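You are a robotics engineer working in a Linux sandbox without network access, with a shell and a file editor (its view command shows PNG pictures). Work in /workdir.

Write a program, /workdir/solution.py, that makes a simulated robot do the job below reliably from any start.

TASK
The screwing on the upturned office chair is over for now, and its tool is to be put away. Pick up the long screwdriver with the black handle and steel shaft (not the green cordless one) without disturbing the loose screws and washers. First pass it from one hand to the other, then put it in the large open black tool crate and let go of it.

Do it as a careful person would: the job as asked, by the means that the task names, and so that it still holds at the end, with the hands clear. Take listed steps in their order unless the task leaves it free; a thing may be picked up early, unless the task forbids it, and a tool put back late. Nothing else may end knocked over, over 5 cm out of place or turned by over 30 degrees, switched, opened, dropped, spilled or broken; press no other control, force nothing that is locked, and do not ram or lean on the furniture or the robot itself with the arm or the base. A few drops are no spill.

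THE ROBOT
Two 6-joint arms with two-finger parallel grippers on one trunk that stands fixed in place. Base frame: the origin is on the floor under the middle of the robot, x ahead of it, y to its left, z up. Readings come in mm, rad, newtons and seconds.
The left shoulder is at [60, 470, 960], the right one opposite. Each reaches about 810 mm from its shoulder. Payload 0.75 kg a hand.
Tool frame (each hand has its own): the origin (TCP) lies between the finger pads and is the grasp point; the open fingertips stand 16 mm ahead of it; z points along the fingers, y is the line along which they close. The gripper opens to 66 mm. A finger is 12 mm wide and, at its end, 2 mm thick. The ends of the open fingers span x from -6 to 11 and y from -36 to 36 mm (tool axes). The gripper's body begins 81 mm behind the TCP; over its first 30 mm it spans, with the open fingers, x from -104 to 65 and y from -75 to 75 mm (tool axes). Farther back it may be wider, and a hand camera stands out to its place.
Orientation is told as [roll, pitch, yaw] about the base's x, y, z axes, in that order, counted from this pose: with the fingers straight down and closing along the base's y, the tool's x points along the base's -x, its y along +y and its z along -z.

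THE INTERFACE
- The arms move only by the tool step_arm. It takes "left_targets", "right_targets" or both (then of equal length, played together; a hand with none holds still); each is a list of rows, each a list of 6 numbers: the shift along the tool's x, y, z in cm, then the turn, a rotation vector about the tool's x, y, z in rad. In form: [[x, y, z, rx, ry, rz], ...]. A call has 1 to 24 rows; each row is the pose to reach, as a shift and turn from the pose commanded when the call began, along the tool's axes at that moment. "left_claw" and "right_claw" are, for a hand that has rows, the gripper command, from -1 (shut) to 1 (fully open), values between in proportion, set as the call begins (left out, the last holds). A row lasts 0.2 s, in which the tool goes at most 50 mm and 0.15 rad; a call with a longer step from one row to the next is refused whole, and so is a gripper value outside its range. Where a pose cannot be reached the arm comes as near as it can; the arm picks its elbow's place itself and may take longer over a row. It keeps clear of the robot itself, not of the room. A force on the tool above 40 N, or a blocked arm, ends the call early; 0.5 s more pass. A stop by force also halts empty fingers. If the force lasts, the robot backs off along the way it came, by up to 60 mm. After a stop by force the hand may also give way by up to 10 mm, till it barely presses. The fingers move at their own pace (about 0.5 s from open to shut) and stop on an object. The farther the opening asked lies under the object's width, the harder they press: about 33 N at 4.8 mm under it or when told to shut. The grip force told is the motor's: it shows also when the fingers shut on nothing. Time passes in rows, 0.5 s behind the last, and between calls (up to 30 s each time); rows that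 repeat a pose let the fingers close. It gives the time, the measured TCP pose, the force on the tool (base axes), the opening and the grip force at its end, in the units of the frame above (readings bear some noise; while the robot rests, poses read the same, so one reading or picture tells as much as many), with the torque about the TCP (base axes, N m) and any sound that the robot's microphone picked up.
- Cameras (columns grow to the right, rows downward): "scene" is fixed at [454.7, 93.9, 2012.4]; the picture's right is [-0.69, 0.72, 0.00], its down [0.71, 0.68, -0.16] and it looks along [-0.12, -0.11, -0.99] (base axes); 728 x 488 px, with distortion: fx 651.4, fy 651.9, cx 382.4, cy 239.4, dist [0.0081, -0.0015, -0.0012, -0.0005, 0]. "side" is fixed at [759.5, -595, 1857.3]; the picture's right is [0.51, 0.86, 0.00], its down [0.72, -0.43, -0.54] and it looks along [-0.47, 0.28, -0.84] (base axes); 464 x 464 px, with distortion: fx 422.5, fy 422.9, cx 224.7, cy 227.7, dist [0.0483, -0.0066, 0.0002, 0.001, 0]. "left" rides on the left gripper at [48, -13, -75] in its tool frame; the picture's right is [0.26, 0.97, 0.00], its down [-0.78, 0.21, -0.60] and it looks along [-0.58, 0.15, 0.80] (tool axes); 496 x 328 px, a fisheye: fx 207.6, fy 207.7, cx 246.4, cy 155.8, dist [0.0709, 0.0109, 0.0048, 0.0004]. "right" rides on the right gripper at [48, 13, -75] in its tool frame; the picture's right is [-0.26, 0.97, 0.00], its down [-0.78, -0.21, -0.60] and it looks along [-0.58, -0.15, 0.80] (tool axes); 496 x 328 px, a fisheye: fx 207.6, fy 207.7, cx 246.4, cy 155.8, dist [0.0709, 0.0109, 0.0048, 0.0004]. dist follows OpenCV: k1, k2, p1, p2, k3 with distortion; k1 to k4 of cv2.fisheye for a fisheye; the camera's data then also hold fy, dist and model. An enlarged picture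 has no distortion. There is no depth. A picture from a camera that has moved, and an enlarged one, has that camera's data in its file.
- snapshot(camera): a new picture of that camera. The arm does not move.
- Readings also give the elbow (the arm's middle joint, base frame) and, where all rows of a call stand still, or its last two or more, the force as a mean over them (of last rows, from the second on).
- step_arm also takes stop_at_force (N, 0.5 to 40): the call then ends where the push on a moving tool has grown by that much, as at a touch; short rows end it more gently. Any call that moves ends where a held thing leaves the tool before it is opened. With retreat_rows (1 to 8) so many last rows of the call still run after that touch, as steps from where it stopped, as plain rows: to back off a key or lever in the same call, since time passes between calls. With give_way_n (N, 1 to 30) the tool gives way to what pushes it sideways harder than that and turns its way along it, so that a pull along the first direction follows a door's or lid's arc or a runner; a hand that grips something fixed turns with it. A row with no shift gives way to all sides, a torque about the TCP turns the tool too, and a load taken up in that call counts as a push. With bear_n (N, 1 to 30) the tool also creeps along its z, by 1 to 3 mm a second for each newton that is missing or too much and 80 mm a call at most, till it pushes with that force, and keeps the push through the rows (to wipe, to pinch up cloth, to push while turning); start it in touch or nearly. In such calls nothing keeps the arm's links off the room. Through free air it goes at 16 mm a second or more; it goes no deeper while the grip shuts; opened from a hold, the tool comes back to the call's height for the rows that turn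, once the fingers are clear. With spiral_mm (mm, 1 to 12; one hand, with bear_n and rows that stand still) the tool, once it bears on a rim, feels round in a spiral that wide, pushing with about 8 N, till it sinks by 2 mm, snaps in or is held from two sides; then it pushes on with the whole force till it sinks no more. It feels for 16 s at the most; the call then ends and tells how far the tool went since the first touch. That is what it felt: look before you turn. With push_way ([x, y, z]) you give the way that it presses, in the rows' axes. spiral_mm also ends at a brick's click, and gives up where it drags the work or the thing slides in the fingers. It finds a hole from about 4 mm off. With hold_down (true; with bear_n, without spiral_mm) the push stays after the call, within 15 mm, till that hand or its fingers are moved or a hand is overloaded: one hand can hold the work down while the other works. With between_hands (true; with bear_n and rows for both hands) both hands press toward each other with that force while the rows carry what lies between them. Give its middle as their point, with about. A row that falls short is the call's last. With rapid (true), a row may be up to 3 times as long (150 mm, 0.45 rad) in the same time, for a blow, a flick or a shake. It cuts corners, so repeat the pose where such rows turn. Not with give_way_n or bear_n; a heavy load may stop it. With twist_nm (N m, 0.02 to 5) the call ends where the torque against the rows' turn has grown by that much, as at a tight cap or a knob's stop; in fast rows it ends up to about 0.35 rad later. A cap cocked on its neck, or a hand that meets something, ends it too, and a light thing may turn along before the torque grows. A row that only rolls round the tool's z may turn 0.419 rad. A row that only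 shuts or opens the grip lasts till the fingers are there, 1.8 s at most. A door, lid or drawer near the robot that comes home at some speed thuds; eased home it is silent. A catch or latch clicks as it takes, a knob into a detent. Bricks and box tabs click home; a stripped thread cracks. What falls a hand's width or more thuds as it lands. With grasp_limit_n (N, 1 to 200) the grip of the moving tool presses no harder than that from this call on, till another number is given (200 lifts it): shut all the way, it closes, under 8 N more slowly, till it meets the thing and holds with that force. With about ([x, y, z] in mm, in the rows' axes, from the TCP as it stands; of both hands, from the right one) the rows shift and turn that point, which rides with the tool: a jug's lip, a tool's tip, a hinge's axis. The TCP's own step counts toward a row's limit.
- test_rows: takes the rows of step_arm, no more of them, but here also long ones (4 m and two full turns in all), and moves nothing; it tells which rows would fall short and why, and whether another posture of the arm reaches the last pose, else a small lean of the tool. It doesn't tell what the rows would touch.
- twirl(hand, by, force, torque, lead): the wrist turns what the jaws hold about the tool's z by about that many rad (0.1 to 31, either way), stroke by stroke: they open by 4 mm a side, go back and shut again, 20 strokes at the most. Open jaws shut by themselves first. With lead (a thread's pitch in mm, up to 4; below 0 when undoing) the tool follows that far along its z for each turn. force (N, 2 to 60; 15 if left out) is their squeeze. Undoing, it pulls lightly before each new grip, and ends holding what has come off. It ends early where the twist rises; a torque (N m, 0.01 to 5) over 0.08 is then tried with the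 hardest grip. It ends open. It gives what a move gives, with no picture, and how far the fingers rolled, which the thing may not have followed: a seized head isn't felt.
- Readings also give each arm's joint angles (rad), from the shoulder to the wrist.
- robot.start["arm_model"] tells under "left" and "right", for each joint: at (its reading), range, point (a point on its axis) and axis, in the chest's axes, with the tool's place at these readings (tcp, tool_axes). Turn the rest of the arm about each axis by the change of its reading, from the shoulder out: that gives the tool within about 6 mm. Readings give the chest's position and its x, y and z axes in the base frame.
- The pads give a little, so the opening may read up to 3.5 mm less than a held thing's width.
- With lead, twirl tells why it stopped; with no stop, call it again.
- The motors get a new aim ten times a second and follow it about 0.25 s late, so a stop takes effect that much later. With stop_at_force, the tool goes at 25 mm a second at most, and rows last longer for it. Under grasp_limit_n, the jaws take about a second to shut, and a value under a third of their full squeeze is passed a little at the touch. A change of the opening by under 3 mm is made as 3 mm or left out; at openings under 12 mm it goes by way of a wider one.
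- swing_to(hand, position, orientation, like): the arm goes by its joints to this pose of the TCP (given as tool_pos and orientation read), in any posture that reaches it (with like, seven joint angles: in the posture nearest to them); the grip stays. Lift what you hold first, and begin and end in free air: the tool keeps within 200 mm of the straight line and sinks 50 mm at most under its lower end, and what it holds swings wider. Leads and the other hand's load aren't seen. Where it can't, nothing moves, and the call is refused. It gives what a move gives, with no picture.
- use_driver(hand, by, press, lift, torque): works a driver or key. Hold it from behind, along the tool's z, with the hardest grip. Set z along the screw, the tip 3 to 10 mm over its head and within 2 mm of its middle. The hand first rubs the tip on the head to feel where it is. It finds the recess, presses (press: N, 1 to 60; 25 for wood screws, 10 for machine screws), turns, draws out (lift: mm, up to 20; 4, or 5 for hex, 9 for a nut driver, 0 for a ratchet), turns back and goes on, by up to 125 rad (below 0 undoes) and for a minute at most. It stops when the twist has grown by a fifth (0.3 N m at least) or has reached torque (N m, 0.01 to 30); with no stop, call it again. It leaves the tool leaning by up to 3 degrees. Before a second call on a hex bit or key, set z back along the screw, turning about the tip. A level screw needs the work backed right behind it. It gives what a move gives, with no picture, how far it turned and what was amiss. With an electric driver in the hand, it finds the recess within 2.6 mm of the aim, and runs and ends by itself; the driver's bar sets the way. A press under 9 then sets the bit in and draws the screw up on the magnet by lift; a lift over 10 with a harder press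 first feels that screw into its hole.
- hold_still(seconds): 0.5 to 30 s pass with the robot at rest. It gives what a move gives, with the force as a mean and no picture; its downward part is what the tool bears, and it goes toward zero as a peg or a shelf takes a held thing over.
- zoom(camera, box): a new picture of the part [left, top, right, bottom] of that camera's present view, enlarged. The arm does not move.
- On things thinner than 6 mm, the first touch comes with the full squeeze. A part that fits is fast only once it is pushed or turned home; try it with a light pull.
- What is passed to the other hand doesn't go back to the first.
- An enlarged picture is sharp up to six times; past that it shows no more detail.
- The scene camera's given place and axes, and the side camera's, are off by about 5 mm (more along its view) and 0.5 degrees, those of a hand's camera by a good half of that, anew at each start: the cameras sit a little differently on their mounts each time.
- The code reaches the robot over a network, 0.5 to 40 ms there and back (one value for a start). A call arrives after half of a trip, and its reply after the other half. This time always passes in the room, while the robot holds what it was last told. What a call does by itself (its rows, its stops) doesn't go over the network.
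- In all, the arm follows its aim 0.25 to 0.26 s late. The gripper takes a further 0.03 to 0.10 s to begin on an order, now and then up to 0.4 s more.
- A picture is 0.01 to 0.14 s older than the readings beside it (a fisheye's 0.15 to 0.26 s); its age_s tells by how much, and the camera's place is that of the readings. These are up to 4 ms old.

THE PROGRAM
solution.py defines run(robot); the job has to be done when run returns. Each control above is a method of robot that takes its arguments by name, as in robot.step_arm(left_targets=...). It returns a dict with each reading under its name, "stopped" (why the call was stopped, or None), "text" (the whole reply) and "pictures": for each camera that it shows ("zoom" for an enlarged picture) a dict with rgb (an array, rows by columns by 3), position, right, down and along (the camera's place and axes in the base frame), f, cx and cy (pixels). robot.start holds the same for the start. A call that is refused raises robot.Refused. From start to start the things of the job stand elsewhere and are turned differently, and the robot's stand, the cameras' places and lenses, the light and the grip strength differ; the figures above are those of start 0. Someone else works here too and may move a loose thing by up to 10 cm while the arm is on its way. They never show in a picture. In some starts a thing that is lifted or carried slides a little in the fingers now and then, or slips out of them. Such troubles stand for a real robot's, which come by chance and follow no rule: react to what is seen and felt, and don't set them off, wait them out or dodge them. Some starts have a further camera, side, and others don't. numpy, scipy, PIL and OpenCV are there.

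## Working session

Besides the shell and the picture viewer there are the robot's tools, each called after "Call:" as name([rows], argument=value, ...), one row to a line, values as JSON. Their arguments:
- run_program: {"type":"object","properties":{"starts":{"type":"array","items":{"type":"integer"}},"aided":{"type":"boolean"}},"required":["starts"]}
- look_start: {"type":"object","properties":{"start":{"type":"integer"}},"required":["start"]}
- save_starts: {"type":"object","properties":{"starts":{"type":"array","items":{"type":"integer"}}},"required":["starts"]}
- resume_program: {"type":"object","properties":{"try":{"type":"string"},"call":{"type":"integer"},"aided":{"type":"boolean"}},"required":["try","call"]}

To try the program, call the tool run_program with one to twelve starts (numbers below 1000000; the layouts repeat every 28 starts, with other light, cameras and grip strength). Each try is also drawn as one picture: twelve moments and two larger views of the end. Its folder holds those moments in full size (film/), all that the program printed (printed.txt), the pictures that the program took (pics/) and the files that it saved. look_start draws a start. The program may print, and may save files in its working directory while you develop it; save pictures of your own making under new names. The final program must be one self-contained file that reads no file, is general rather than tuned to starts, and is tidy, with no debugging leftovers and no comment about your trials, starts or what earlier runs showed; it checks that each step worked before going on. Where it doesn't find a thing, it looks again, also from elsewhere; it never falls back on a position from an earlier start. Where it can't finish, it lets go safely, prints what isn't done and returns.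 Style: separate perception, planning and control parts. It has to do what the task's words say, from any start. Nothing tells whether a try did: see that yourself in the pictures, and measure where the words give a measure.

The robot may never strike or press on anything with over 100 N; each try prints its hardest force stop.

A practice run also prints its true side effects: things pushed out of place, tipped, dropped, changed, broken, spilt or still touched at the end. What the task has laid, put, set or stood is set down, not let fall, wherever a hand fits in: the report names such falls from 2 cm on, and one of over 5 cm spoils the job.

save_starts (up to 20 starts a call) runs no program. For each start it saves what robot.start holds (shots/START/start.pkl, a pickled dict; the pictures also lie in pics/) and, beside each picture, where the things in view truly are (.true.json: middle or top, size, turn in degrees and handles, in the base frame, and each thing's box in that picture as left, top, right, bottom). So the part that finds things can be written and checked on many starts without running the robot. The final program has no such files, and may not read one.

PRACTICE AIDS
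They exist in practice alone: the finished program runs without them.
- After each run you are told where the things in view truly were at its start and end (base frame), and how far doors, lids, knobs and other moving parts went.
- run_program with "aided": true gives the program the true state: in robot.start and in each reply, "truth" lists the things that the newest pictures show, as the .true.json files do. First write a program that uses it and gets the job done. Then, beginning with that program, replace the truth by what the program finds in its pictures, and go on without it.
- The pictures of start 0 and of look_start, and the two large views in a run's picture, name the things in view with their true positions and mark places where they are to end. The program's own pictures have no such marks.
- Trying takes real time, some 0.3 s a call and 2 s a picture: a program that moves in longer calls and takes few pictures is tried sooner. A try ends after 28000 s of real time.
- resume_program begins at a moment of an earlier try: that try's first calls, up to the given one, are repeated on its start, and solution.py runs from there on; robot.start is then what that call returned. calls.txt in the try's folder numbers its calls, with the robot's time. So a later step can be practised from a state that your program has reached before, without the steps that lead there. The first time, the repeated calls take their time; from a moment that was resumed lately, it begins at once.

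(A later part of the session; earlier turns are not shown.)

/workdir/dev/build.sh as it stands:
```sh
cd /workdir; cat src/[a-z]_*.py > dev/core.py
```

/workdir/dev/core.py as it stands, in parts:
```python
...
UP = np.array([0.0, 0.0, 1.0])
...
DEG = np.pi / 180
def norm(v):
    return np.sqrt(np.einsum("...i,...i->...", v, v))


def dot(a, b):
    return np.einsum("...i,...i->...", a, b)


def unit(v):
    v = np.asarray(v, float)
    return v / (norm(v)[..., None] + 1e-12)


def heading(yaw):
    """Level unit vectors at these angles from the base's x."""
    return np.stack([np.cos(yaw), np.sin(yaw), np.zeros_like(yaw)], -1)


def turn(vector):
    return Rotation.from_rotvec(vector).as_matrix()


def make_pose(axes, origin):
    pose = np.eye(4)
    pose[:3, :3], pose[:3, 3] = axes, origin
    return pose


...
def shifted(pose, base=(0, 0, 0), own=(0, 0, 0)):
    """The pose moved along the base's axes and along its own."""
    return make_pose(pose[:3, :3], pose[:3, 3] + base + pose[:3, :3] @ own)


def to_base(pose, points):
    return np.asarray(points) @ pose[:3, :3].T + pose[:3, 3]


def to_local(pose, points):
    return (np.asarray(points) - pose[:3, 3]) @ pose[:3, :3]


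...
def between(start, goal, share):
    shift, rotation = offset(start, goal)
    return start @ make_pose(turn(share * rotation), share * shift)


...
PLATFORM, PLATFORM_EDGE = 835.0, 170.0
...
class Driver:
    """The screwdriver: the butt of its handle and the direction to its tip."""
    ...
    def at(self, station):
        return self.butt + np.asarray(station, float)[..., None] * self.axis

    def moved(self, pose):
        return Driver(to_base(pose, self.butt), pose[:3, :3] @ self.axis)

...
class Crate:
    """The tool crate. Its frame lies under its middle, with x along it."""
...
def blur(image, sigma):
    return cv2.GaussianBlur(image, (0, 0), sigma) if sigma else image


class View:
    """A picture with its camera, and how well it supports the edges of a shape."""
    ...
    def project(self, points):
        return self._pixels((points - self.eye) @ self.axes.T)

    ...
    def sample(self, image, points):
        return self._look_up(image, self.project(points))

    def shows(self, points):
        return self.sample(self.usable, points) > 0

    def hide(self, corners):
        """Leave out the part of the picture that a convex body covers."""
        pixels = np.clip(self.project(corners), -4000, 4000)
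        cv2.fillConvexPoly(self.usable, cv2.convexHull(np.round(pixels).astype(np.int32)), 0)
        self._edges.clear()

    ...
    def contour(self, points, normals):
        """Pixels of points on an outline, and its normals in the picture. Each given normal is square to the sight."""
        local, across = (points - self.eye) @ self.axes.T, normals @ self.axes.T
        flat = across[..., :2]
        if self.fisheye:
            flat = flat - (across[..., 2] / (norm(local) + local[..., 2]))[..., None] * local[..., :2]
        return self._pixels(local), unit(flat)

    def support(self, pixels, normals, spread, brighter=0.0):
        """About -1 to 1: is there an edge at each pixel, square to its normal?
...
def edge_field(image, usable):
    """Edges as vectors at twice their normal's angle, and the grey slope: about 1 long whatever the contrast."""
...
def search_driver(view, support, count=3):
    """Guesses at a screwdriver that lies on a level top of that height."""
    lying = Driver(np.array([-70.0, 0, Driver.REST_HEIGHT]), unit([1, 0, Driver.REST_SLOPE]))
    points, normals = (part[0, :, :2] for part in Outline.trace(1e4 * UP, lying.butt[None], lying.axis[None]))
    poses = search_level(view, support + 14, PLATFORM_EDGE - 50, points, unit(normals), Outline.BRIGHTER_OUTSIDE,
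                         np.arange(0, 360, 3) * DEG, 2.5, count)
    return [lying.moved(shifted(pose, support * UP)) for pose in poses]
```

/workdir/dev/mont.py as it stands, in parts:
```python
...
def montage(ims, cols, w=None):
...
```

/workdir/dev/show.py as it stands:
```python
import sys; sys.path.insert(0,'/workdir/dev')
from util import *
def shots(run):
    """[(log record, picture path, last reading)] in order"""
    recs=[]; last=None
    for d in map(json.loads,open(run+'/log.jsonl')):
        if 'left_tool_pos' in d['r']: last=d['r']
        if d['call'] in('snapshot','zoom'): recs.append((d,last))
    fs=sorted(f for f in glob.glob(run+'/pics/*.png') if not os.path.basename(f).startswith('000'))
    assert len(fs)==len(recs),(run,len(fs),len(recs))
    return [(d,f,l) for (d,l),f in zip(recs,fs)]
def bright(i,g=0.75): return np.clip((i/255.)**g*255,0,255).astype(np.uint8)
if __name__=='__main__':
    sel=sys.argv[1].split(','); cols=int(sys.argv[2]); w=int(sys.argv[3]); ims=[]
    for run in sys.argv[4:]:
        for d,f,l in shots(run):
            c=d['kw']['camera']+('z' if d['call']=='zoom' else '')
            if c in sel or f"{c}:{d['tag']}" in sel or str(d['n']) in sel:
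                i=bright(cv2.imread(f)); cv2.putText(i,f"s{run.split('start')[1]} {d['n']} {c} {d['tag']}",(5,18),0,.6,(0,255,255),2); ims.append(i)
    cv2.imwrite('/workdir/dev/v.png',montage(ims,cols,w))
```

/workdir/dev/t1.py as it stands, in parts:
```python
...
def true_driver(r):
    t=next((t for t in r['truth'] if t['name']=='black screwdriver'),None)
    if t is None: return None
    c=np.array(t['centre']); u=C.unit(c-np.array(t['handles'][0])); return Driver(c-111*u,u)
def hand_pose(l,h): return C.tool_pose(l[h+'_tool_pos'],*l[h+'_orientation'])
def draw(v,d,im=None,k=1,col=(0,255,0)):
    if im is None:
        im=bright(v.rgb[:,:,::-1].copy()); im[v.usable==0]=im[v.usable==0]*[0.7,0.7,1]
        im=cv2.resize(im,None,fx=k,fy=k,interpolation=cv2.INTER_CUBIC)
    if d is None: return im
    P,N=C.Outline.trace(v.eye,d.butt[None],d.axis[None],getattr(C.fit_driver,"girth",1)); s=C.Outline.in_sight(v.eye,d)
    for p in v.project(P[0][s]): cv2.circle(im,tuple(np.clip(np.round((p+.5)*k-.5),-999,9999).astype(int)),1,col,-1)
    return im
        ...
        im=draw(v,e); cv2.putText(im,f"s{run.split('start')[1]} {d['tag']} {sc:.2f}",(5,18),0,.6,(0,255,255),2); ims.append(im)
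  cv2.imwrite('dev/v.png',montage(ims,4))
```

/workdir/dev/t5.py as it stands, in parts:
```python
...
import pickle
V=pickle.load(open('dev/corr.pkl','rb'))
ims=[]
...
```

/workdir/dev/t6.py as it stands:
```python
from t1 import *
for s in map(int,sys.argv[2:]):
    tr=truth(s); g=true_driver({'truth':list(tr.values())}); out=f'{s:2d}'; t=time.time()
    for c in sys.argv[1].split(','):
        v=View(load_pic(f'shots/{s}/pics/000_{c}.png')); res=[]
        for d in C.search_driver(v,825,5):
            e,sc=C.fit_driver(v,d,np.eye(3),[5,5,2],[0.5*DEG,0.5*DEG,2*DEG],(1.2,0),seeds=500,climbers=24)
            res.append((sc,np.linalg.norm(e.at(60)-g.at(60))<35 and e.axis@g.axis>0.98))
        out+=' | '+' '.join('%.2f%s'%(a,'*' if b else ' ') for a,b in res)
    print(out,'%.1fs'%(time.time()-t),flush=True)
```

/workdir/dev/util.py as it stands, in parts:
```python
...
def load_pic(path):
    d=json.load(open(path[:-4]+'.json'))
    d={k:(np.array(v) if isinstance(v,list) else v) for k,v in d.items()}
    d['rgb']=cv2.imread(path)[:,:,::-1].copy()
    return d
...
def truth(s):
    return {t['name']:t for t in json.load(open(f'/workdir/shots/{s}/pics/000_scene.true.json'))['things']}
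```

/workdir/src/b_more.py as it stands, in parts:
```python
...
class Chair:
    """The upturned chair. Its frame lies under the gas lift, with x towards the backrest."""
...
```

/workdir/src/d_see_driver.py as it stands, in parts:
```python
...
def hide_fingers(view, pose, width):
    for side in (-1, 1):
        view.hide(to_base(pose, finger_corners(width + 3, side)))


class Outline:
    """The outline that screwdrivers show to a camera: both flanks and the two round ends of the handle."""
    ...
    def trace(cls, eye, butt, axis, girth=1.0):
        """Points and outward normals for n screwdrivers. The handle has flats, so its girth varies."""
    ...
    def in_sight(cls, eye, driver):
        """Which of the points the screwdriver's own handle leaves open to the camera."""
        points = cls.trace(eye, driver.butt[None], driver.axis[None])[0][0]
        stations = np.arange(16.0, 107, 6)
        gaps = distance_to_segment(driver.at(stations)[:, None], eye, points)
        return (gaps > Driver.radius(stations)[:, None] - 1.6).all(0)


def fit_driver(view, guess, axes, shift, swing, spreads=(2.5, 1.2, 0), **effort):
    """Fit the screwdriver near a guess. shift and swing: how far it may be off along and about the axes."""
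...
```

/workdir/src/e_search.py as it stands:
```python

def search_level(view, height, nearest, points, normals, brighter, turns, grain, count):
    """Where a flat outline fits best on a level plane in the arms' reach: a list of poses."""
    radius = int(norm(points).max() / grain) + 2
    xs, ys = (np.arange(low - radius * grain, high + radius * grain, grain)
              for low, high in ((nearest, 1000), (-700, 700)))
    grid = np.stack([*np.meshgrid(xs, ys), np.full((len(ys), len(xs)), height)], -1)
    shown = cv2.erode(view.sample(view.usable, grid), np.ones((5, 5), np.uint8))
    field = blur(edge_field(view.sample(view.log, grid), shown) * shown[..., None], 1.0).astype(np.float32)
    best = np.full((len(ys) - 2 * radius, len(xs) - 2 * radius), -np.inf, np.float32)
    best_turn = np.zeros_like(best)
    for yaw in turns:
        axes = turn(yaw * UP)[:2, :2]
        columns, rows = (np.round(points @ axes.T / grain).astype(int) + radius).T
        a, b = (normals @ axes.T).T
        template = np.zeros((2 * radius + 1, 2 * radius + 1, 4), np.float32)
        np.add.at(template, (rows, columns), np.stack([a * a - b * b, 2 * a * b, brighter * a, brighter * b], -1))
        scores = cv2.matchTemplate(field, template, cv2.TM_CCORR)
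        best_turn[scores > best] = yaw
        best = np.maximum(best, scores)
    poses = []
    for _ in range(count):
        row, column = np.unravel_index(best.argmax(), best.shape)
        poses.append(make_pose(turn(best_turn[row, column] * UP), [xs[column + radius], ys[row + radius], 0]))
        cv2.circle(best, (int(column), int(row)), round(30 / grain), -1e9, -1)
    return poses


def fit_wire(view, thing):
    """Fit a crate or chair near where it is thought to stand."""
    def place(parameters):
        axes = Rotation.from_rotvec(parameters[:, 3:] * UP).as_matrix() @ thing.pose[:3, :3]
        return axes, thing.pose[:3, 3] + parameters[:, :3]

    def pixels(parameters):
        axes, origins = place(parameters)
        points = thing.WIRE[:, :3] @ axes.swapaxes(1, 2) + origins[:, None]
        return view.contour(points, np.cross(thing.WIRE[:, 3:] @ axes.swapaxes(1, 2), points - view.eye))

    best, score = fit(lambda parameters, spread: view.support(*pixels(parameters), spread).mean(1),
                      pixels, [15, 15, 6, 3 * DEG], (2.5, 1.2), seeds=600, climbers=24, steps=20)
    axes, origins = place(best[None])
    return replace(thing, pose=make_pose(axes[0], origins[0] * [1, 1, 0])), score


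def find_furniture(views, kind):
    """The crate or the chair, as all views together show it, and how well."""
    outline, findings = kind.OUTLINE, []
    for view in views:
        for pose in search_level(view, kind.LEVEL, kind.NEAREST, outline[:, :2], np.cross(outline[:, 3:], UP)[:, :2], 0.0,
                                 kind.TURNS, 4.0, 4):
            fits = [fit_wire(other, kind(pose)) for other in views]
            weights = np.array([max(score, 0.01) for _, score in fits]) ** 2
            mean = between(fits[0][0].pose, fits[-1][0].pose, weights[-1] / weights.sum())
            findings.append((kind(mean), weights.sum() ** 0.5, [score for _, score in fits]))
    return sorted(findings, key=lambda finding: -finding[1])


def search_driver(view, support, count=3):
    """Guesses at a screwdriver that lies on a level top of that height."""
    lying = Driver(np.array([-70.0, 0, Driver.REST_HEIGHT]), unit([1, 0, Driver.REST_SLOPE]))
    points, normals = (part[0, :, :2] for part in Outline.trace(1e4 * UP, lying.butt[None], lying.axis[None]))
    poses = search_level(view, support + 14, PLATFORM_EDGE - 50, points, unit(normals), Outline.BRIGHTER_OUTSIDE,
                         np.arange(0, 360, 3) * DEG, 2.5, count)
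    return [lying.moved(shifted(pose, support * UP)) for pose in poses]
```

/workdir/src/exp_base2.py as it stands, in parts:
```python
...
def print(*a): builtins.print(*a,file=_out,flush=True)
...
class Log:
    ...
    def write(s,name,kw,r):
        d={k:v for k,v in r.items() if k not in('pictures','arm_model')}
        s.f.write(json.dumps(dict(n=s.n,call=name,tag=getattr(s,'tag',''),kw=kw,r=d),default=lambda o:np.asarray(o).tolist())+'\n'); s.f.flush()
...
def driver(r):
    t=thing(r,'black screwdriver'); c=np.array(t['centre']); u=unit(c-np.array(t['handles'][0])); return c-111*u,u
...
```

```bash
cd /workdir && python - <<'EOF'
s=open('src/e_search.py').read()
s=s.replace("def search_level(view, height, nearest, points, normals, brighter, turns, grain, count):","def search_level(view, height, nearest, points, normals, brighter, turns, grain, count, weights=1.0):")
s=s.replace("np.add.at(template, (rows, columns), np.stack([a * a - b * b, 2 * a * b, brighter * a, brighter * b], -1))","np.add.at(template, (rows, columns), (weights * np.stack([a * a - b * b, 2 * a * b, brighter * a, brighter * b])).T)")
i=s.index("    poses = search_level(view, support + 14")
s=s[:i]+'''    count_ = len(points)
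    points = np.vstack([points, points + [SH, 0], points - [SH, 0]])
    poses = search_level(view, support + 14, PLATFORM_EDGE - 50, points, np.tile(unit(normals), (3, 1)), np.tile(Outline.BRIGHTER_OUTSIDE, 3)*BR,
                         np.arange(0, 360, 3) * DEG, 2.5, count, np.repeat([1, -0.5, -0.5], count_))
    return [lying.moved(shifted(pose, support * UP)) for pose in poses]

SH=100; BR=1
def distinctness(view, driver, spread=1.2):
    seen = Outline.in_sight(view.eye, driver)
    points, normals = Outline.trace(view.eye, driver.at([0, SH, -SH]), np.tile(driver.axis, (3, 1)))
    scores = view.support(*view.contour(points[:, seen], normals[:, seen]), spread, Outline.BRIGHTER_OUTSIDE[seen]).mean(1)
    return scores[0] - scores[1:].mean(), scores[0] - scores[1:].max()
'''
open('src/e_search.py','w').write(s)
s=open('dev/t6.py').read()
s=s.replace("res.append((sc,","res.append((C.distinctness(v,e,0)[1],")
open('dev/t6.py','w').write(s)
EOF
sh dev/build.sh; export OMP_NUM_THREADS=1; python dev/t6.py scene,side $(seq 0 19) > /tmp/a.txt & python dev/t6.py scene,side $(seq 20 39) > /tmp/b.txt; wait; cat /tmp/a.txt /tmp/b.txt
```

```text
 0 | 0.33  0.36* 0.18  0.32  0.33  | 0.45  0.36  0.36  0.33  0.40  6.7s
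 1 | 0.45  0.40* 0.34  0.33  0.30  | 0.42* 0.34  0.38  0.34  0.35  6.7s
 2 | 0.32  0.39  0.33  0.38  0.31  | 0.23  0.37  0.43  0.32  0.36* 6.8s
 3 | 0.28  0.34* 0.32  0.31  0.20  | 0.36  0.26  0.24  0.22  0.37  6.7s
 4 | 0.47  0.42  0.44  0.44  0.37  | 0.40* 0.40  0.39  0.41  0.40  6.7s
 5 | 0.53  0.51  0.39  0.42  0.44  | 0.38* 0.41  0.41  0.36  0.16  6.9s
 6 | 0.29  0.32  0.32  0.31  0.33* | 0.38  0.19  0.33  0.42  0.36  6.6s
 7 | 0.40  0.35  0.22  0.34  0.32  | 0.41  0.20  0.43  0.21  0.32* 6.7s
 8 | 0.33  0.36  0.33  0.28  0.20  | 0.21  0.65* 0.32  0.35  0.32  6.6s
 9 | 0.28  0.46  0.48  0.37  0.36  | 0.37  0.52* 0.32  0.24  0.30  6.5s
10 | 0.35  0.41  0.34  0.27  0.25  | 0.54* 0.31  0.32  0.36  0.34  6.6s
11 | 0.40* 0.38  0.40  0.38  0.33  | 0.41  0.52  0.50  0.42  0.41  6.6s
12 | 0.27  0.36  0.37  0.30  0.32  | 0.39  0.46  0.50  0.48  0.38  6.5s
13 | 0.46* 0.26  0.29  0.29  0.38  | 0.43  0.45  0.33  0.28  0.35  6.6s
14 | 0.41  0.36  0.35  0.39  0.36  | 0.33* 0.38  0.36  0.30  0.34  6.6s
15 | 0.33  0.39  0.32  0.26  0.31  | 0.29  0.20  0.31  0.29  0.26  6.6s
16 | 0.41  0.38  0.37  0.39  0.34  | 0.32* 0.42  0.38  0.40  0.35  6.7s
17 | 0.40  0.40  0.27  0.30  0.28  | 0.41  0.42  0.35  0.38  0.41  6.8s
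18 | 0.37  0.40  0.44  0.31  0.31  | 0.50* 0.40  0.39  0.34  0.37  6.4s
19 | 0.36  0.40  0.35  0.35* 0.35  | 0.38  0.45  0.35  0.41* 0.43  6.8s
20 | 0.36  0.28  0.22  0.24  0.27  | 0.42  0.42  0.40  0.21  0.36  6.7s
21 | 0.44  0.36  0.38* 0.37  0.37  | 0.45* 0.40  0.41  0.34  0.38  6.7s
22 | 0.42  0.25  0.22  0.27  0.34* | 0.42  0.29* 0.36  0.36  0.37  6.8s
23 | 0.32  0.25  0.29  0.38  0.22  | 0.41  0.44  0.29  0.24  0.39  6.8s
24 | 0.24  0.32  0.26  0.39  0.31  | 0.46  0.16  0.39  0.46  0.09  6.6s
25 | 0.33  0.36  0.47  0.32  0.34  | 0.40  0.40  0.36  0.36* 0.43  6.8s
26 | 0.39  0.27  0.36  0.32  0.31  | 0.28  0.32  0.18  0.36  0.36  6.8s
27 | 0.30  0.29  0.29  0.24  0.32  | 0.34  0.30  0.30  0.20  0.24  6.9s
28 | 0.43  0.35  0.32  0.26  0.36  | 0.41  0.45  0.41  0.36  0.24  6.6s
29 | 0.39  0.37  0.32  0.25  0.33  | 0.49  0.42* 0.43  0.20  0.32  6.5s
30 | 0.25  0.34  0.30  0.40  0.36  | 0.42  0.39  0.34  0.41  0.37  6.7s
31 | 0.39  0.53* 0.27  0.40  0.35  | 0.32* 0.43  0.38  0.38  0.34  6.6s
32 | 0.41* 0.33  0.42  0.39  0.32  | 0.41  0.41  0.39* 0.43  0.33  6.6s
33 | 0.36  0.18  0.29  0.62* 0.29  | 0.42* 0.40  0.34  0.41  0.38  6.6s
34 | 0.36  0.35  0.32  0.28  0.33  | 0.46* 0.47  0.24  0.35  0.22  6.8s
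35 | 0.34  0.35  0.31  0.36  0.30  | 0.36  0.43  0.40  0.39  0.45  6.6s
36 | 0.33  0.25  0.38  0.28  0.32  | 0.38* 0.35  0.29  0.31  0.39  6.7s
37 | 0.17  0.34  0.34  0.40  0.52* | 0.31* 0.41  0.38  0.38  0.37  6.6s
38 | 0.42  0.41  0.37  0.31  0.21  | 0.34  0.38* 0.38  0.36  0.43  6.4s
39 | 0.39  0.40  0.34  0.39  0.41  | 0.02  0.34  0.27  0.37  0.37  6.8s
```

```bash
cd /workdir && cat > dev/t7.py <<'EOF'
from t1 import *
ims=[]
for s in map(int,sys.argv[2:]):
    for c in sys.argv[1].split(','):
        v=View(load_pic(f'shots/{s}/pics/000_{c}.png')); im=draw(v,None)
        for k,d in enumerate(C.search_driver(v,825,5)):
            C.fit_driver.girth=1; draw(v,d,im); cv2.putText(im,str(k),tuple(v.project(d.butt).astype(int)),0,.6,(0,0,255),2)
        ims.append(im)
cv2.imwrite('dev/v.png',montage(ims,3,640))
EOF
python dev/t7.py scene 2 9 15 20 25 35
```

```text
(no output)
```

View /workdir/dev/v.png

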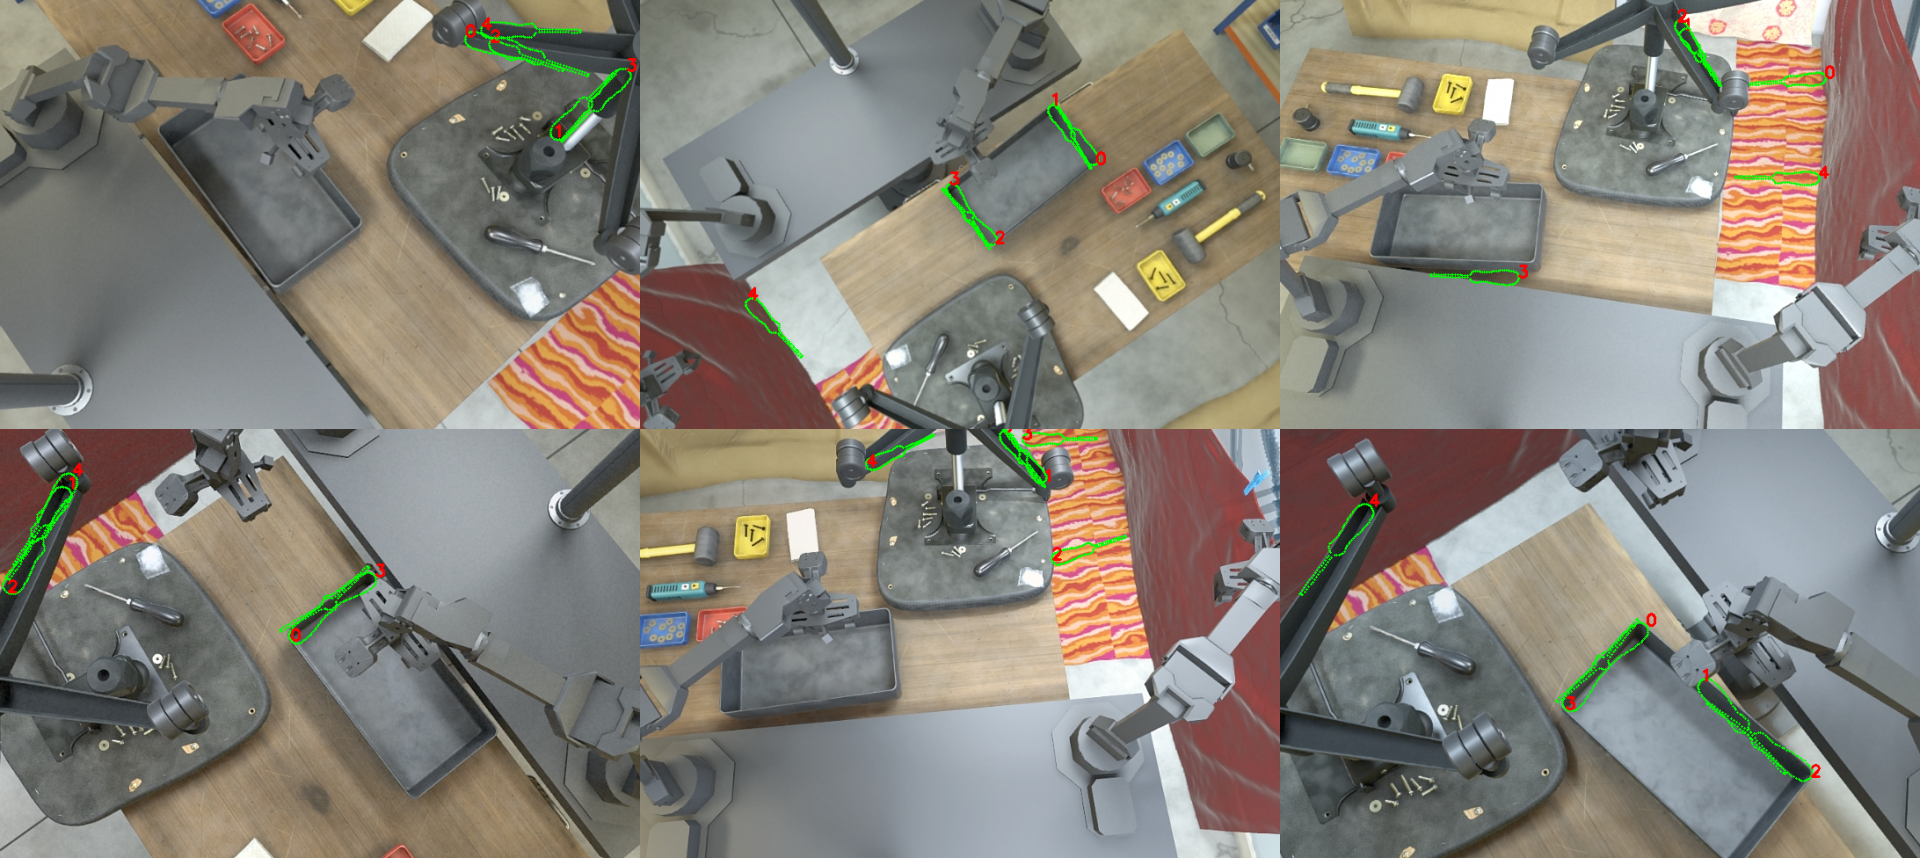

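```bash
cd /workdir && python - <<'EOF'
s=open('src/e_search.py').read()
i=s.index('def search_level'); j=s.index('def fit_wire')
s=s[:i]+'''def search_level(view, height, allowed, outline, turns, grain, count):
    """Poses where a flat outline fits best on a level plane.

    allowed(points) tells where its origin may lie. A row of the outline holds a point, the normal
    there, the weight of an edge, and the weight of getting brighter along the normal.
    """
    places = np.stack(np.meshgrid(np.arange(0, 1100, 10), np.arange(-800, 800, 10), [height]), -1).reshape(-1, 3)
    places = places[allowed(places)]
    radius = int(norm(outline[:, :2]).max() / grain) + 2
    xs, ys = (np.arange(low - radius * grain, high + radius * grain, grain)
              for low, high in zip(places.min(0)[:2], places.max(0)[:2]))
    grid = np.stack(np.meshgrid(xs, ys, [height]), -1)[:, :, 0]
    shown = cv2.erode(view.sample(view.usable, grid), np.ones((3, 3), np.uint8))
    field = blur(edge_field(view.sample(view.log, grid), shown) * shown[..., None], BL).astype(np.float32)
    inner = grid[radius:-radius, radius:-radius]
    best, best_turn = np.full(inner.shape[:2], -1e9, np.float32), np.zeros(inner.shape[:2])
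    for yaw in turns:
        axes = turn(yaw * UP)[:2, :2]
        columns, rows = (np.round(outline[:, :2] @ axes.T / grain).astype(int) + radius).T
        (a, b), (edge, brighter) = (outline[:, 2:4] @ axes.T).T, outline[:, 4:].T
        template = np.zeros((2 * radius + 1, 2 * radius + 1, 4), np.float32)
        np.add.at(template, (rows, columns),
                  np.stack([edge * (a * a - b * b), edge * 2 * a * b, brighter * a, brighter * b], -1))
        scores = cv2.matchTemplate(field, template, cv2.TM_CCORR)
        best_turn[scores > best] = yaw
        best = np.maximum(best, scores)
    best[~allowed(inner)] = -1e9
    poses = []
    for _ in range(count):
        row, column = np.unravel_index(best.argmax(), best.shape)
        poses.append(make_pose(turn(best_turn[row, column] * UP), inner[row, column] * [1, 1, 0]))
        cv2.circle(best, (int(column), int(row)), round(30 / grain), -1e9, -1)
    return poses
BL=1.0

'''+s[j:]
i=s.index('def find_furniture')
s=s[:i]+'''def find_furniture(views, kind):
    """The crate or the chair, as all views together show it, and how well."""
    points, ways = kind.OUTLINE[:, :2], kind.OUTLINE[:, 3:]
    outline = np.hstack([points, np.cross(ways, UP)[:, :2], np.tile([1, 0], (len(points), 1))])
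    findings = []
    for view in views:
        for pose in search_level(view, kind.LEVEL, lambda places: places[..., 0] > kind.NEAREST, outline,
                                 kind.TURNS, 4.0, 4):
            fits = [fit_wire(other, kind(pose)) for other in views]
            weights = np.array([max(score, 0.01) for _, score in fits]) ** 2
            mean = between(fits[0][0].pose, fits[-1][0].pose, weights[-1] / weights.sum())
            findings.append((kind(mean), weights.sum() ** 0.5, [score for _, score in fits]))
    return sorted(findings, key=lambda finding: -finding[1])


def search_driver(view, support, allowed, count=3):
    """Guesses at a screwdriver that lies on a level top of that height."""
    lying = Driver(np.array([-60.0, 0, Driver.REST_HEIGHT]), unit([1, 0, Driver.REST_SLOPE]))
    points, normals = (part[0, :, :2] for part in Outline.trace(1e4 * UP, lying.butt[None], lying.axis[None]))
    normals, ones = unit(normals), np.ones((len(points), 1))
    outline = np.vstack([np.hstack([points, normals, ones, BR*Outline.BRIGHTER_OUTSIDE[:, None]])]
                        + [np.hstack([points + gap * normals, normals, -NEG * ones, 0 * ones]) for gap in GAPS])
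    poses = search_level(view, support + 14, allowed, outline, np.arange(0, 360, 2.5) * DEG, GR, count)
    return [lying.moved(shifted(pose, support * UP)) for pose in poses]

GAPS=(8,14); NEG=.5; BR=1; GR=2.5
def distinctness(view, driver, spread=0):
    seen = Outline.in_sight(view.eye, driver)
    points, normals = Outline.trace(view.eye, driver.butt[None], driver.axis[None])
    scores = [view.support(*view.contour(points + gap * normals, normals), spread, 0 if gap else Outline.BRIGHTER_OUTSIDE)[0][seen].mean() for gap in (0,*GAPS)]
    return scores[0] - np.mean(scores[1:])


def hide_chair(view, chair):
    for ends, radius in chair.rods():
        view.hide((ends[:, None] + radius * np.vstack([np.eye(3), -np.eye(3), unit(list(itertools.product((-1, 1), repeat=3)))])).reshape(-1, 3))
'''
open('src/e_search.py','w').write(s)
s=open('src/b_more.py').read()
s+='''    # What stands on the seat, as rods: two ends and a radius. Knob, housing, lever, gas lift, legs, castors.
    LEGS = heading((64.5 + 72 * np.arange(5)) * DEG)
    RODS = ([([-80, 6, 840], [-80, 6, 910], 38), ([-60, 3, 840], [25, -3, 840], 48),
             ([25, -50, 862], [17, -255, 862], 10), ([0, 0, 850], [0, 0, 1200], 26)]
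            + [(1205 * UP, 300 * leg + 1230 * UP, 26) for leg in LEGS]
            + [(310 * leg + 1245 * UP, 310 * leg + 1280 * UP, 40) for leg in LEGS])

    def rods(self):
        return [(to_base(self.pose, [a, b]), radius) for a, b, radius in self.RODS]

    def beyond_edge(self, points):
        """How far outside the seat's edge, seen from above; below zero inside."""
        local, edge = to_local(self.pose, points)[..., :2], np.array(self.EDGE, float)
        outward = unit(np.roll(edge, -1, 0) - edge) @ [[0, 1], [-1, 0]]
        return (local @ outward.T - dot(edge, outward)).max(-1)
'''
open('src/b_more.py','w').write(s)
EOF
cat > dev/t6.py <<'EOF'
from t1 import *
for a in sys.argv[2:]:
    if '=' in a: exec('C.'+a)
rank=[]; T=[]; F=[]
for s in range(40):
    tr=truth(s); g=true_driver({'truth':list(tr.values())}); out=f'{s:2d}'; t=time.time()
    chair=C.Chair(C.make_pose(np.eye(3),np.r_[np.array(tr['black screwdriver']['centre'])[:2]+[177,117],0]))
    for c in sys.argv[1].split(','):
        v=View(load_pic(f'shots/{s}/pics/000_{c}.png')); res=[]; C.hide_chair(v,chair)
        for d in C.search_driver(v,825,lambda p:chair.beyond_edge(p)<0,4):
            e,sc=C.fit_driver(v,d,np.eye(3),[5,5,2],[0.5*DEG,0.5*DEG,2*DEG],(1.2,0),seeds=300,climbers=16)
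            res.append((C.distinctness(v,e,0),np.linalg.norm(e.at(60)-g.at(60))<35 and e.axis@g.axis>0.98))
        print(out,'%.2f'%v.shows(g.at(np.arange(0,222,5))).mean(),' '.join('%.2f%s'%(a,'*' if b else ' ') for a,b in res))
EOF
sh dev/build.sh; export OMP_NUM_THREADS=1; time (python dev/t6.py scene > /tmp/a.txt & python dev/t6.py side > /tmp/b.txt; wait); paste /tmp/a.txt /tmp/b.txt
```

```text
 0 1.00 0.36  0.33  0.60* 0.37 	 0 1.00 0.56* 0.36  0.28  0.32 
 1 0.67 0.30* 0.33  0.34  0.23 	 1 1.00 0.31* 0.25  0.37  0.31*
 2 0.98 0.38  0.32  0.37  0.35 	 2 1.00 0.23  0.30  0.28  0.29 
 3 1.00 0.34* 0.35  0.28* 0.27 	 3 0.71 0.35  0.35  0.27  0.28 
 4 0.69 0.29  0.34  0.33  0.32 	 4 1.00 0.27* 0.31  0.27* 0.33 
 5 0.67 0.30  0.29* 0.36  0.32 	 5 1.00 0.39  0.26  0.40* 0.21 
 6 1.00 0.34  0.32  0.23* 0.28 	 6 0.96 0.33  0.22  0.28  0.34 
 7 0.69 0.31* 0.35  0.26  0.29 	 7 0.64 0.28  0.30  0.18* 0.34 
 8 0.51 0.31  0.41  0.28  0.34 	 8 1.00 0.67* 0.39  0.32  0.35 
 9 0.91 0.44  0.44* 0.34  0.32 	 9 1.00 0.33  0.33* 0.30  0.39 
10 0.93 0.37  0.33  0.27  0.25*	10 1.00 0.28* 0.30  0.24  0.25 
11 1.00 0.35  0.39  0.31* 0.25*	11 1.00 0.34  0.30  0.33  0.25*
12 0.71 0.33  0.29  0.30  0.31 	12 1.00 0.61* 0.33  0.30  0.30 
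13 1.00 0.39* 0.37  0.33  0.26 	13 1.00 0.28  0.35  0.40  0.28 
14 0.69 0.33* 0.31  0.34  0.31 	14 1.00 0.53* 0.24* 0.29  0.26 
15 1.00 0.43  0.46  0.46* 0.34 	15 1.00 0.32  0.55* 0.31  0.30 
16 0.69 0.38  0.34  0.34  0.36 	16 1.00 0.32* 0.32  0.31  0.34 
17 1.00 0.54* 0.31  0.30  0.33 	17 1.00 0.63* 0.33  0.30  0.29 
18 1.00 0.31  0.33  0.33  0.33 	18 1.00 0.34* 0.31  0.32  0.29 
19 0.69 0.32* 0.27  0.26  0.22 	19 1.00 0.36* 0.29* 0.34  0.35 
20 1.00 0.37  0.53* 0.34  0.25 	20 1.00 0.43* 0.27* 0.30  0.33*
21 0.71 0.31* 0.27  0.24  0.28 	21 1.00 0.25  0.32* 0.34  0.32 
22 1.00 0.28* 0.35  0.31  0.31 	22 1.00 0.21* 0.23* 0.22  0.20 
23 1.00 0.31  0.29  0.25  0.22 	23 1.00 0.58* 0.28  0.24  0.31 
24 0.71 0.29* 0.34  0.31  0.29 	24 1.00 0.56* 0.32  0.25  0.32 
25 1.00 0.55* 0.44  0.35  0.40 	25 1.00 0.38  0.44* 0.37  0.35 
26 1.00 0.36  0.30  0.35  0.30 	26 0.53 0.26  0.17  0.26  0.28 
27 0.49 0.36  0.29  0.35  0.35 	27 1.00 0.27  0.27  0.22  0.27*
28 1.00 0.52* 0.38  0.32  0.28 	28 1.00 0.43  0.44* 0.29  0.32 
29 1.00 0.29  0.26  0.26  0.24*	29 0.82 0.32  0.30  0.28  0.24 
30 0.71 0.33  0.39  0.34  0.27*	30 1.00 0.38  0.30  0.33  0.31 
31 1.00 0.64* 0.44  0.32  0.37 	31 0.96 0.33* 0.29  0.26  0.24 
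32 0.69 0.39  0.30* 0.36  0.31 	32 1.00 0.28* 0.29  0.24  0.44*
33 1.00 0.39  0.34  0.29  0.60*	33 1.00 0.33* 0.30  0.26  0.34 
34 1.00 0.40  0.41  0.36  0.37*	34 0.96 0.34* 0.32* 0.28  0.27 
35 1.00 0.26  0.25* 0.32  0.21 	35 1.00 0.62* 0.33  0.31  0.24*
36 1.00 0.46* 0.29  0.24  0.24 	36 1.00 0.34* 0.37  0.27  0.28*
37 1.00 0.57* 0.42  0.35  0.37 	37 1.00 0.29* 0.32  0.29  0.28 
38 1.00 0.35  0.30* 0.38  0.34 	38 1.00 0.27* 0.30  0.30  0.24 
39 1.00 0.41  0.34  0.35  0.36 	39 1.00 0.49* 0.20* 0.19  0.27 
real	1m0.668s
user	1m57.587s
sys	0m0.607s
```

```bash
cd /workdir && cat > dev/t8.py <<'EOF'
from t1 import *
ims=[]
for s,c in ((35,'scene'),(2,'scene'),(18,'scene'),(13,'side')):
    tr=truth(s); g=true_driver({'truth':list(tr.values())})
    v=View(load_pic(f'shots/{s}/pics/000_{c}.png'))
    e,sc=C.fit_driver(v,g,np.eye(3),[12,12,0.1],[0.001,0.001,2*DEG],(1.2,0))
    x=C.unit(e.axis*[1,1,0]); y=np.cross(C.UP,x); o=e.at(60)*[1,1,0]+839*C.UP
    G=o+np.arange(-100,200,2.5)[None,:,None]*x+np.arange(-75,75,2.5)[:,None,None]*y
    sh=v.sample(v.usable,G); f=C.edge_field(v.sample(v.log,G),sh)
    lying = Driver(np.array([-60.0, 0, Driver.REST_HEIGHT]), C.unit([1, 0, Driver.REST_SLOPE]))
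    P,N=(p[0,:,:2] for p in C.Outline.trace(1e4*C.UP,lying.butt[None],lying.axis[None]))
    for im in (bright(v.sample(v.rgb,G)[:,:,::-1]),np.clip(128-f[...,0]*110,0,255).astype(np.uint8)):
        im=cv2.resize(im,None,fx=5,fy=5,interpolation=cv2.INTER_NEAREST)
        if im.ndim==2: im=cv2.cvtColor(im,cv2.COLOR_GRAY2BGR)
        for p in P: cv2.circle(im,(int((p[0]+100)*2+2),int((p[1]+75)*2+2)),1,(0,255,0),-1)
        ims.append(im)
    print(s,sc,e.axis,g.axis,C.distinctness(v,e))
cv2.imwrite('dev/v.png',montage(ims,2,600))
EOF
python dev/t8.py
```

```text
35 0.7111216278298595 [ 0.5 -0.8 -0. ] [ 0.6 -0.8 -0. ] 0.5368182583372705
2 0.705970502394382 [ 0.6 -0.8 -0. ] [ 0.5 -0.8 -0. ] 0.5162392261167399
18 0.7388324174824259 [ 0.5 -0.8 -0. ] [ 0.5 -0.8 -0. ] 0.5166639304106155
13 0.5930216277833193 [ 0.5 -0.8 -0. ] [ 0.5 -0.8 -0. ] 0.45752042203984844
```

View /workdir/dev/v.png

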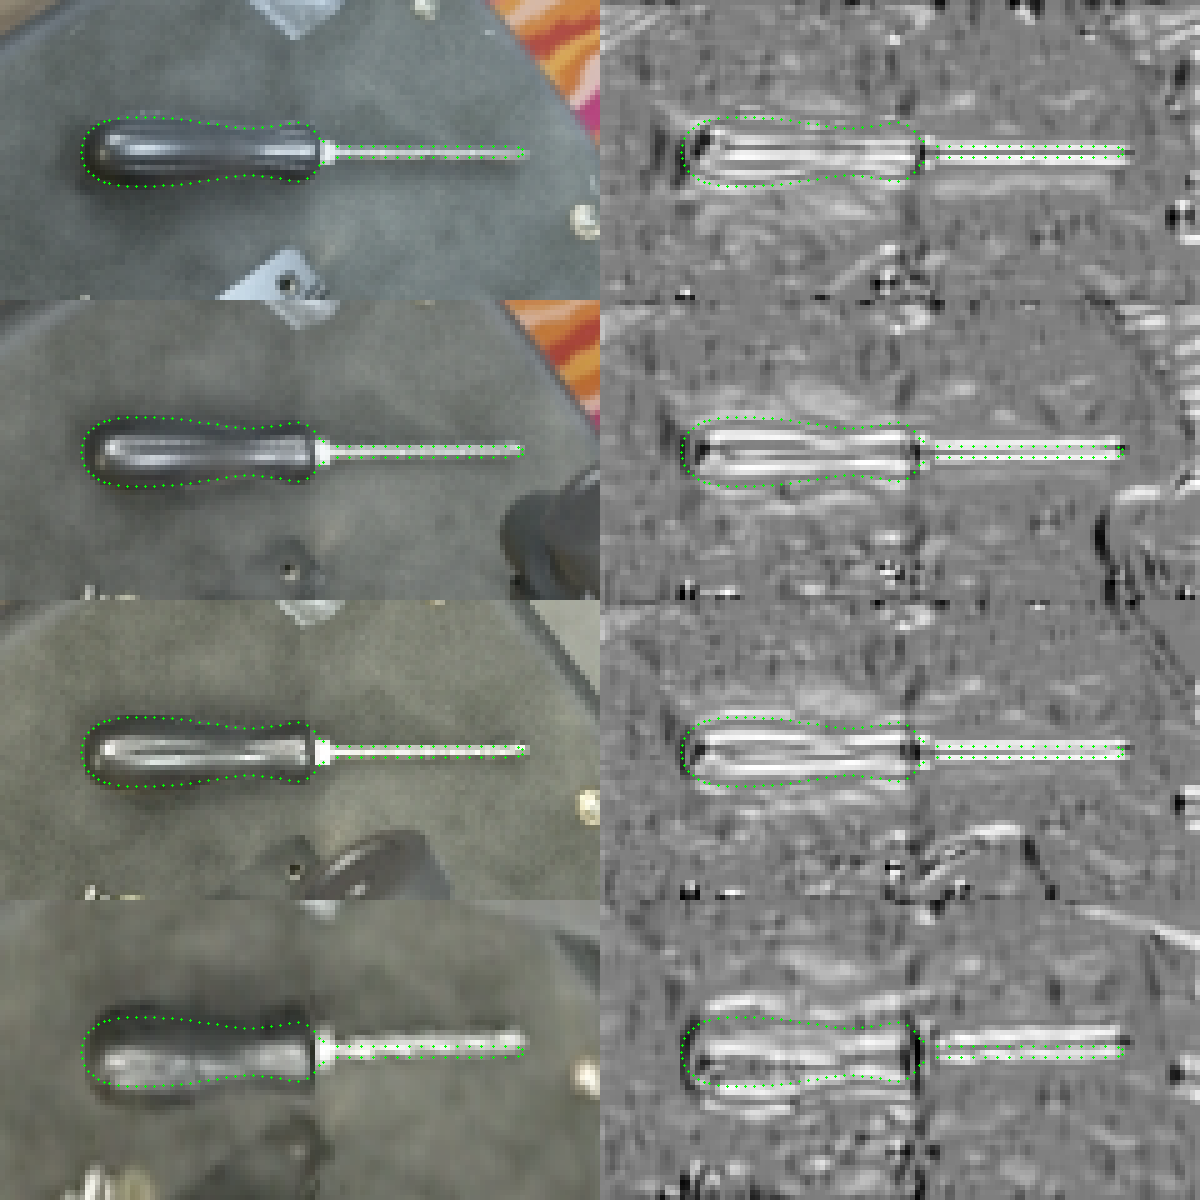

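```bash
cd /workdir && python - <<'EOF'
s=open('src/e_search.py').read()
i=s.index("    outline = np.vstack([np.hstack([points, normals, ones, BR"); j=s.index("    poses = search_level(view, support + 14")
s=s[:i]+'''    handle = Outline.ON_HANDLE[:, None]
    def band(gap, edge, brighter):
        return np.hstack([points + np.where(handle, *gap) * normals, normals, np.where(handle, *edge), np.where(handle, *brighter)])
    outline = np.vstack([band(*b) for b in BANDS])
'''+s[j:]
s=s.replace("GAPS=(8,14);","BANDS=[]; GAPS=(8,14);")
open('src/e_search.py','w').write(s)
EOF
cat > dev/t9.py <<'EOF'
from t1 import *
import pickle
V=pickle.load(open('dev/corr.pkl','rb')); data=[]
for s,c,sc,hub,d in V:
    tr=truth(s); g=true_driver({'truth':list(tr.values())})
    chair=C.Chair(C.make_pose(np.eye(3),np.r_[hub,0])); v=View(load_pic(f'shots/{s}/pics/000_{c}.png')); C.hide_chair(v,chair)
    data.append((v,chair,g,c))
for a in sys.argv[1:]:
    exec(a); r=[]
    for v,chair,g,c in data:
        ok=[np.linalg.norm(e.at(60)-g.at(60))<40 and e.axis@g.axis>0.98 for e in C.search_driver(v,825,lambda p:chair.beyond_edge(p)<0,4)]
        r.append(str(ok.index(True)) if any(ok) else '-')
    print(a,'\n  ',''.join(r[::2]),''.join(r[1::2]),r.count('0'),r.count('-'),flush=True)
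EOF
sh dev/build.sh; export OMP_NUM_THREADS=1
python dev/t9.py 'C.BL=.5;C.BANDS=[((0,1),(.3,.3),(1,-1))]' 'C.BL=.5;C.BANDS=[((1,1),(0,0),(1,-1)),((-7,1),(.5,0),(0,0)),((10,10),(-.5,-.5),(0,0))]' 'C.BL=.5;C.BANDS=[((2,1),(0,.5),(1,-1.5)),((-7,1),(.7,0),(-.3,0)),((10,10),(-.7,-.7),(0,0))]' > /tmp/a.txt &
python dev/t9.py 'C.BL=.5;C.BANDS=[((1,1),(0,0),(1,-1))]' 'C.BL=.8;C.BANDS=[((2,1.5),(0,0),(1,-2))]' 'C.BL=.5;C.BANDS=[((2,1),(0,.5),(1,-1)),((-7,1),(1,0),(0,0)),((10,10),(-.5,-.5),(0,0)),((16,16),(-.5,-.5),(0,0))]' > /tmp/b.txt; wait; cat /tmp/a.txt /tmp/b.txt
```

```text
C.BL=.5;C.BANDS=[((0,1),(.3,.3),(1,-1))] 
   00000000-000000000000001000-012000000000 001-0110000001000000001000200-0000000000 67 4
C.BL=.5;C.BANDS=[((1,1),(0,0),(1,-1)),((-7,1),(.5,0),(0,0)),((10,10),(-.5,-.5),(0,0))] 
   000010002001000000000001100-011000000000 001-0020000000000000001000100-0200100000 64 3
C.BL=.5;C.BANDS=[((2,1),(0,.5),(1,-1.5)),((-7,1),(.7,0),(-.3,0)),((10,10),(-.7,-.7),(0,0))] 
   000001013000000000000200000-000000000000 00--00-000000000000000-000-10-0000000000 68 7
C.BL=.5;C.BANDS=[((1,1),(0,0),(1,-1))] 
   00001000-001000000000001000-01-000000000 001-0110000001000000002000100-0000000000 65 5
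C.BL=.8;C.BANDS=[((2,1.5),(0,0),(1,-2))] 
   0300-001-00121-000020-01301-01-0-0000000 00--01-3000001000000000000-10-0000000000 54 12
C.BL=.5;C.BANDS=[((2,1),(0,.5),(1,-1)),((-7,1),(1,0),(0,0)),((10,10),(-.5,-.5),(0,0)),((16,16),(-.5,-.5),(0,0))] 
   000003012000010000000-01200-012010000000 00--010000000000000000-000-10-0-00000000 61 8
```

```bash
cd /workdir && cat > dev/t10.py <<'EOF'
from t1 import *
C.BL=.5;C.BANDS=[((0,1),(.3,.3),(1,-1))]
for run in sys.argv[2:]:
    out=run[-2:]
    for d,f,l in shots(run):
        c=d['kw']['camera']; z='z' if d['call']=='zoom' else ''
        if f"{c}{z}:{d['tag']}" not in sys.argv[1].split(','): continue
        g=true_driver(d['r']) or true_driver(l); v=View(load_pic(f)); s=int(run.split('start')[1]); tr=truth(s)
        chair=C.Chair(C.make_pose(np.eye(3),np.r_[np.array(tr['black screwdriver']['centre'])[:2]+[177,117],0]))
        cr=tr['open tool crate']; crate=C.Crate(C.make_pose(C.turn(cr['yaw']*DEG*C.UP),np.r_[cr['centre'][:2],0]))
        if c in('left','right'): C.hide_fingers(v,hand_pose(l,c),l[c+'_width'])
        else: C.hide_chair(v,chair)
        sup,al=(825,lambda p:chair.beyond_edge(p)<0) if g.butt[2]>800 else (753,crate.holds)
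        res=[]
        for e in C.search_driver(v,sup,al,3):
            e,sc=C.fit_driver(v,e,np.eye(3),[6,6,8 if c in('left','right') else 3],[3*DEG,3*DEG,3*DEG],(2.5,1.2,0),seeds=1500,climbers=64)
            res.append('%.2f/%.2f%s'%(sc,C.distinctness(v,e),'*' if np.linalg.norm(e.at(60)-g.at(60))<40 and e.axis@g.axis>0.98 else ' '))
        out+=f' | {c}{z} '+' '.join(res)
    print(out,flush=True)
EOF
export OMP_NUM_THREADS=1; (python dev/t10.py scenez:sd,sidez:sd,scenez:end runs/006_start* > /tmp/a.txt &  python dev/t10.py right:pre,right:hover,left:up runs/006_start* > /tmp/b.txt; wait); cat /tmp/a.txt /tmp/b.txt; python dev/show.py right:pre 4 480 runs/006_start*
```

```text
t1 | scenez 0.68/0.60* 0.21/0.22  0.26/0.16  | sidez 0.48/0.36* 0.45/0.31* 0.43/0.33* | scenez 0.78/0.56* 0.35/0.17  0.40/0.33 
t2 | scenez 0.72/0.60* 0.37/0.24  0.34/0.21  | sidez 0.45/0.34* 0.30/0.22* 0.39/0.32* | scenez 0.79/0.54* 0.44/0.26  0.37/0.25 
t3 | scenez 0.63/0.54* 0.45/0.35* 0.33/0.25  | sidez 0.18/0.17  0.27/0.28  0.26/0.22* | scenez 0.78/0.52* 0.36/0.21  0.36/0.21 
t4 | scenez 0.62/0.59* 0.27/0.13  0.29/0.26  | sidez 0.52/0.37* 0.51/0.36* 0.53/0.34* | scenez 0.82/0.58* 0.36/0.27  0.36/0.29 
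t5 | scenez 0.63/0.58* 0.22/0.12  0.26/0.18  | sidez 0.31/0.25* 0.64/0.49* 0.29/0.21  | scenez 0.83/0.58* 0.39/0.31  0.38/0.29 
t6 | scenez 0.66/0.57* 0.33/0.20  0.64/0.53* | sidez 0.40/0.28* 0.24/0.17* 0.15/0.21  | scenez 0.76/0.58* 0.41/0.37  0.49/0.35*
t7 | scenez 0.34/0.23* 0.26/0.22  0.29/0.22  | sidez 0.29/0.19* 0.25/0.21  0.25/0.19  | scenez 0.77/0.56* 0.40/0.30  0.35/0.28 
t9 | scenez 0.77/0.68* 0.33/0.23  0.32/0.21  | sidez 0.76/0.63* 0.76/0.64* 0.30/0.22*
t1 | right 0.28/0.26  0.30/0.28  0.25/0.21  | right 0.71/0.55* 0.30/0.22  0.29/0.19* | left 0.67/0.53* 0.37/0.31  0.37/0.32 
t2 | right 0.29/0.27  0.27/0.25  0.25/0.26  | right 0.64/0.44* 0.72/0.57* 0.47/0.42  | left 0.73/0.65* 0.35/0.30  0.33/0.26 
t3 | right 0.28/0.28  0.29/0.23  0.26/0.27  | right 0.69/0.58* 0.27/0.15* 0.47/0.40* | left 0.70/0.57* 0.37/0.29  0.35/0.30 
t4 | right 0.21/0.24  0.25/0.21  0.20/0.18  | right 0.78/0.75* 0.24/0.19  0.46/0.42* | left 0.84/0.78* 0.38/0.29  0.38/0.32 
t5 | right 0.23/0.24  0.23/0.18  0.24/0.20  | right 0.71/0.69* 0.34/0.31  0.31/0.18  | left 0.90/0.74* 0.41/0.30  0.46/0.38 
t6 | right 0.25/0.22  0.27/0.26  0.16/0.09  | right 0.74/0.65* 0.29/0.31  0.33/0.32  | left 0.65/0.44* 0.36/0.32  0.41/0.37 
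t7 | right 0.33/0.31  0.31/0.21  0.23/0.30  | right 0.76/0.66* 0.37/0.20  0.63/0.48* | left 0.70/0.56* 0.31/0.17  0.38/0.29 
t9 | right 0.34/0.22  0.41/0.37  0.40/0.32  | right 0.75/0.65* 0.45/0.46  0.56/0.48*
```

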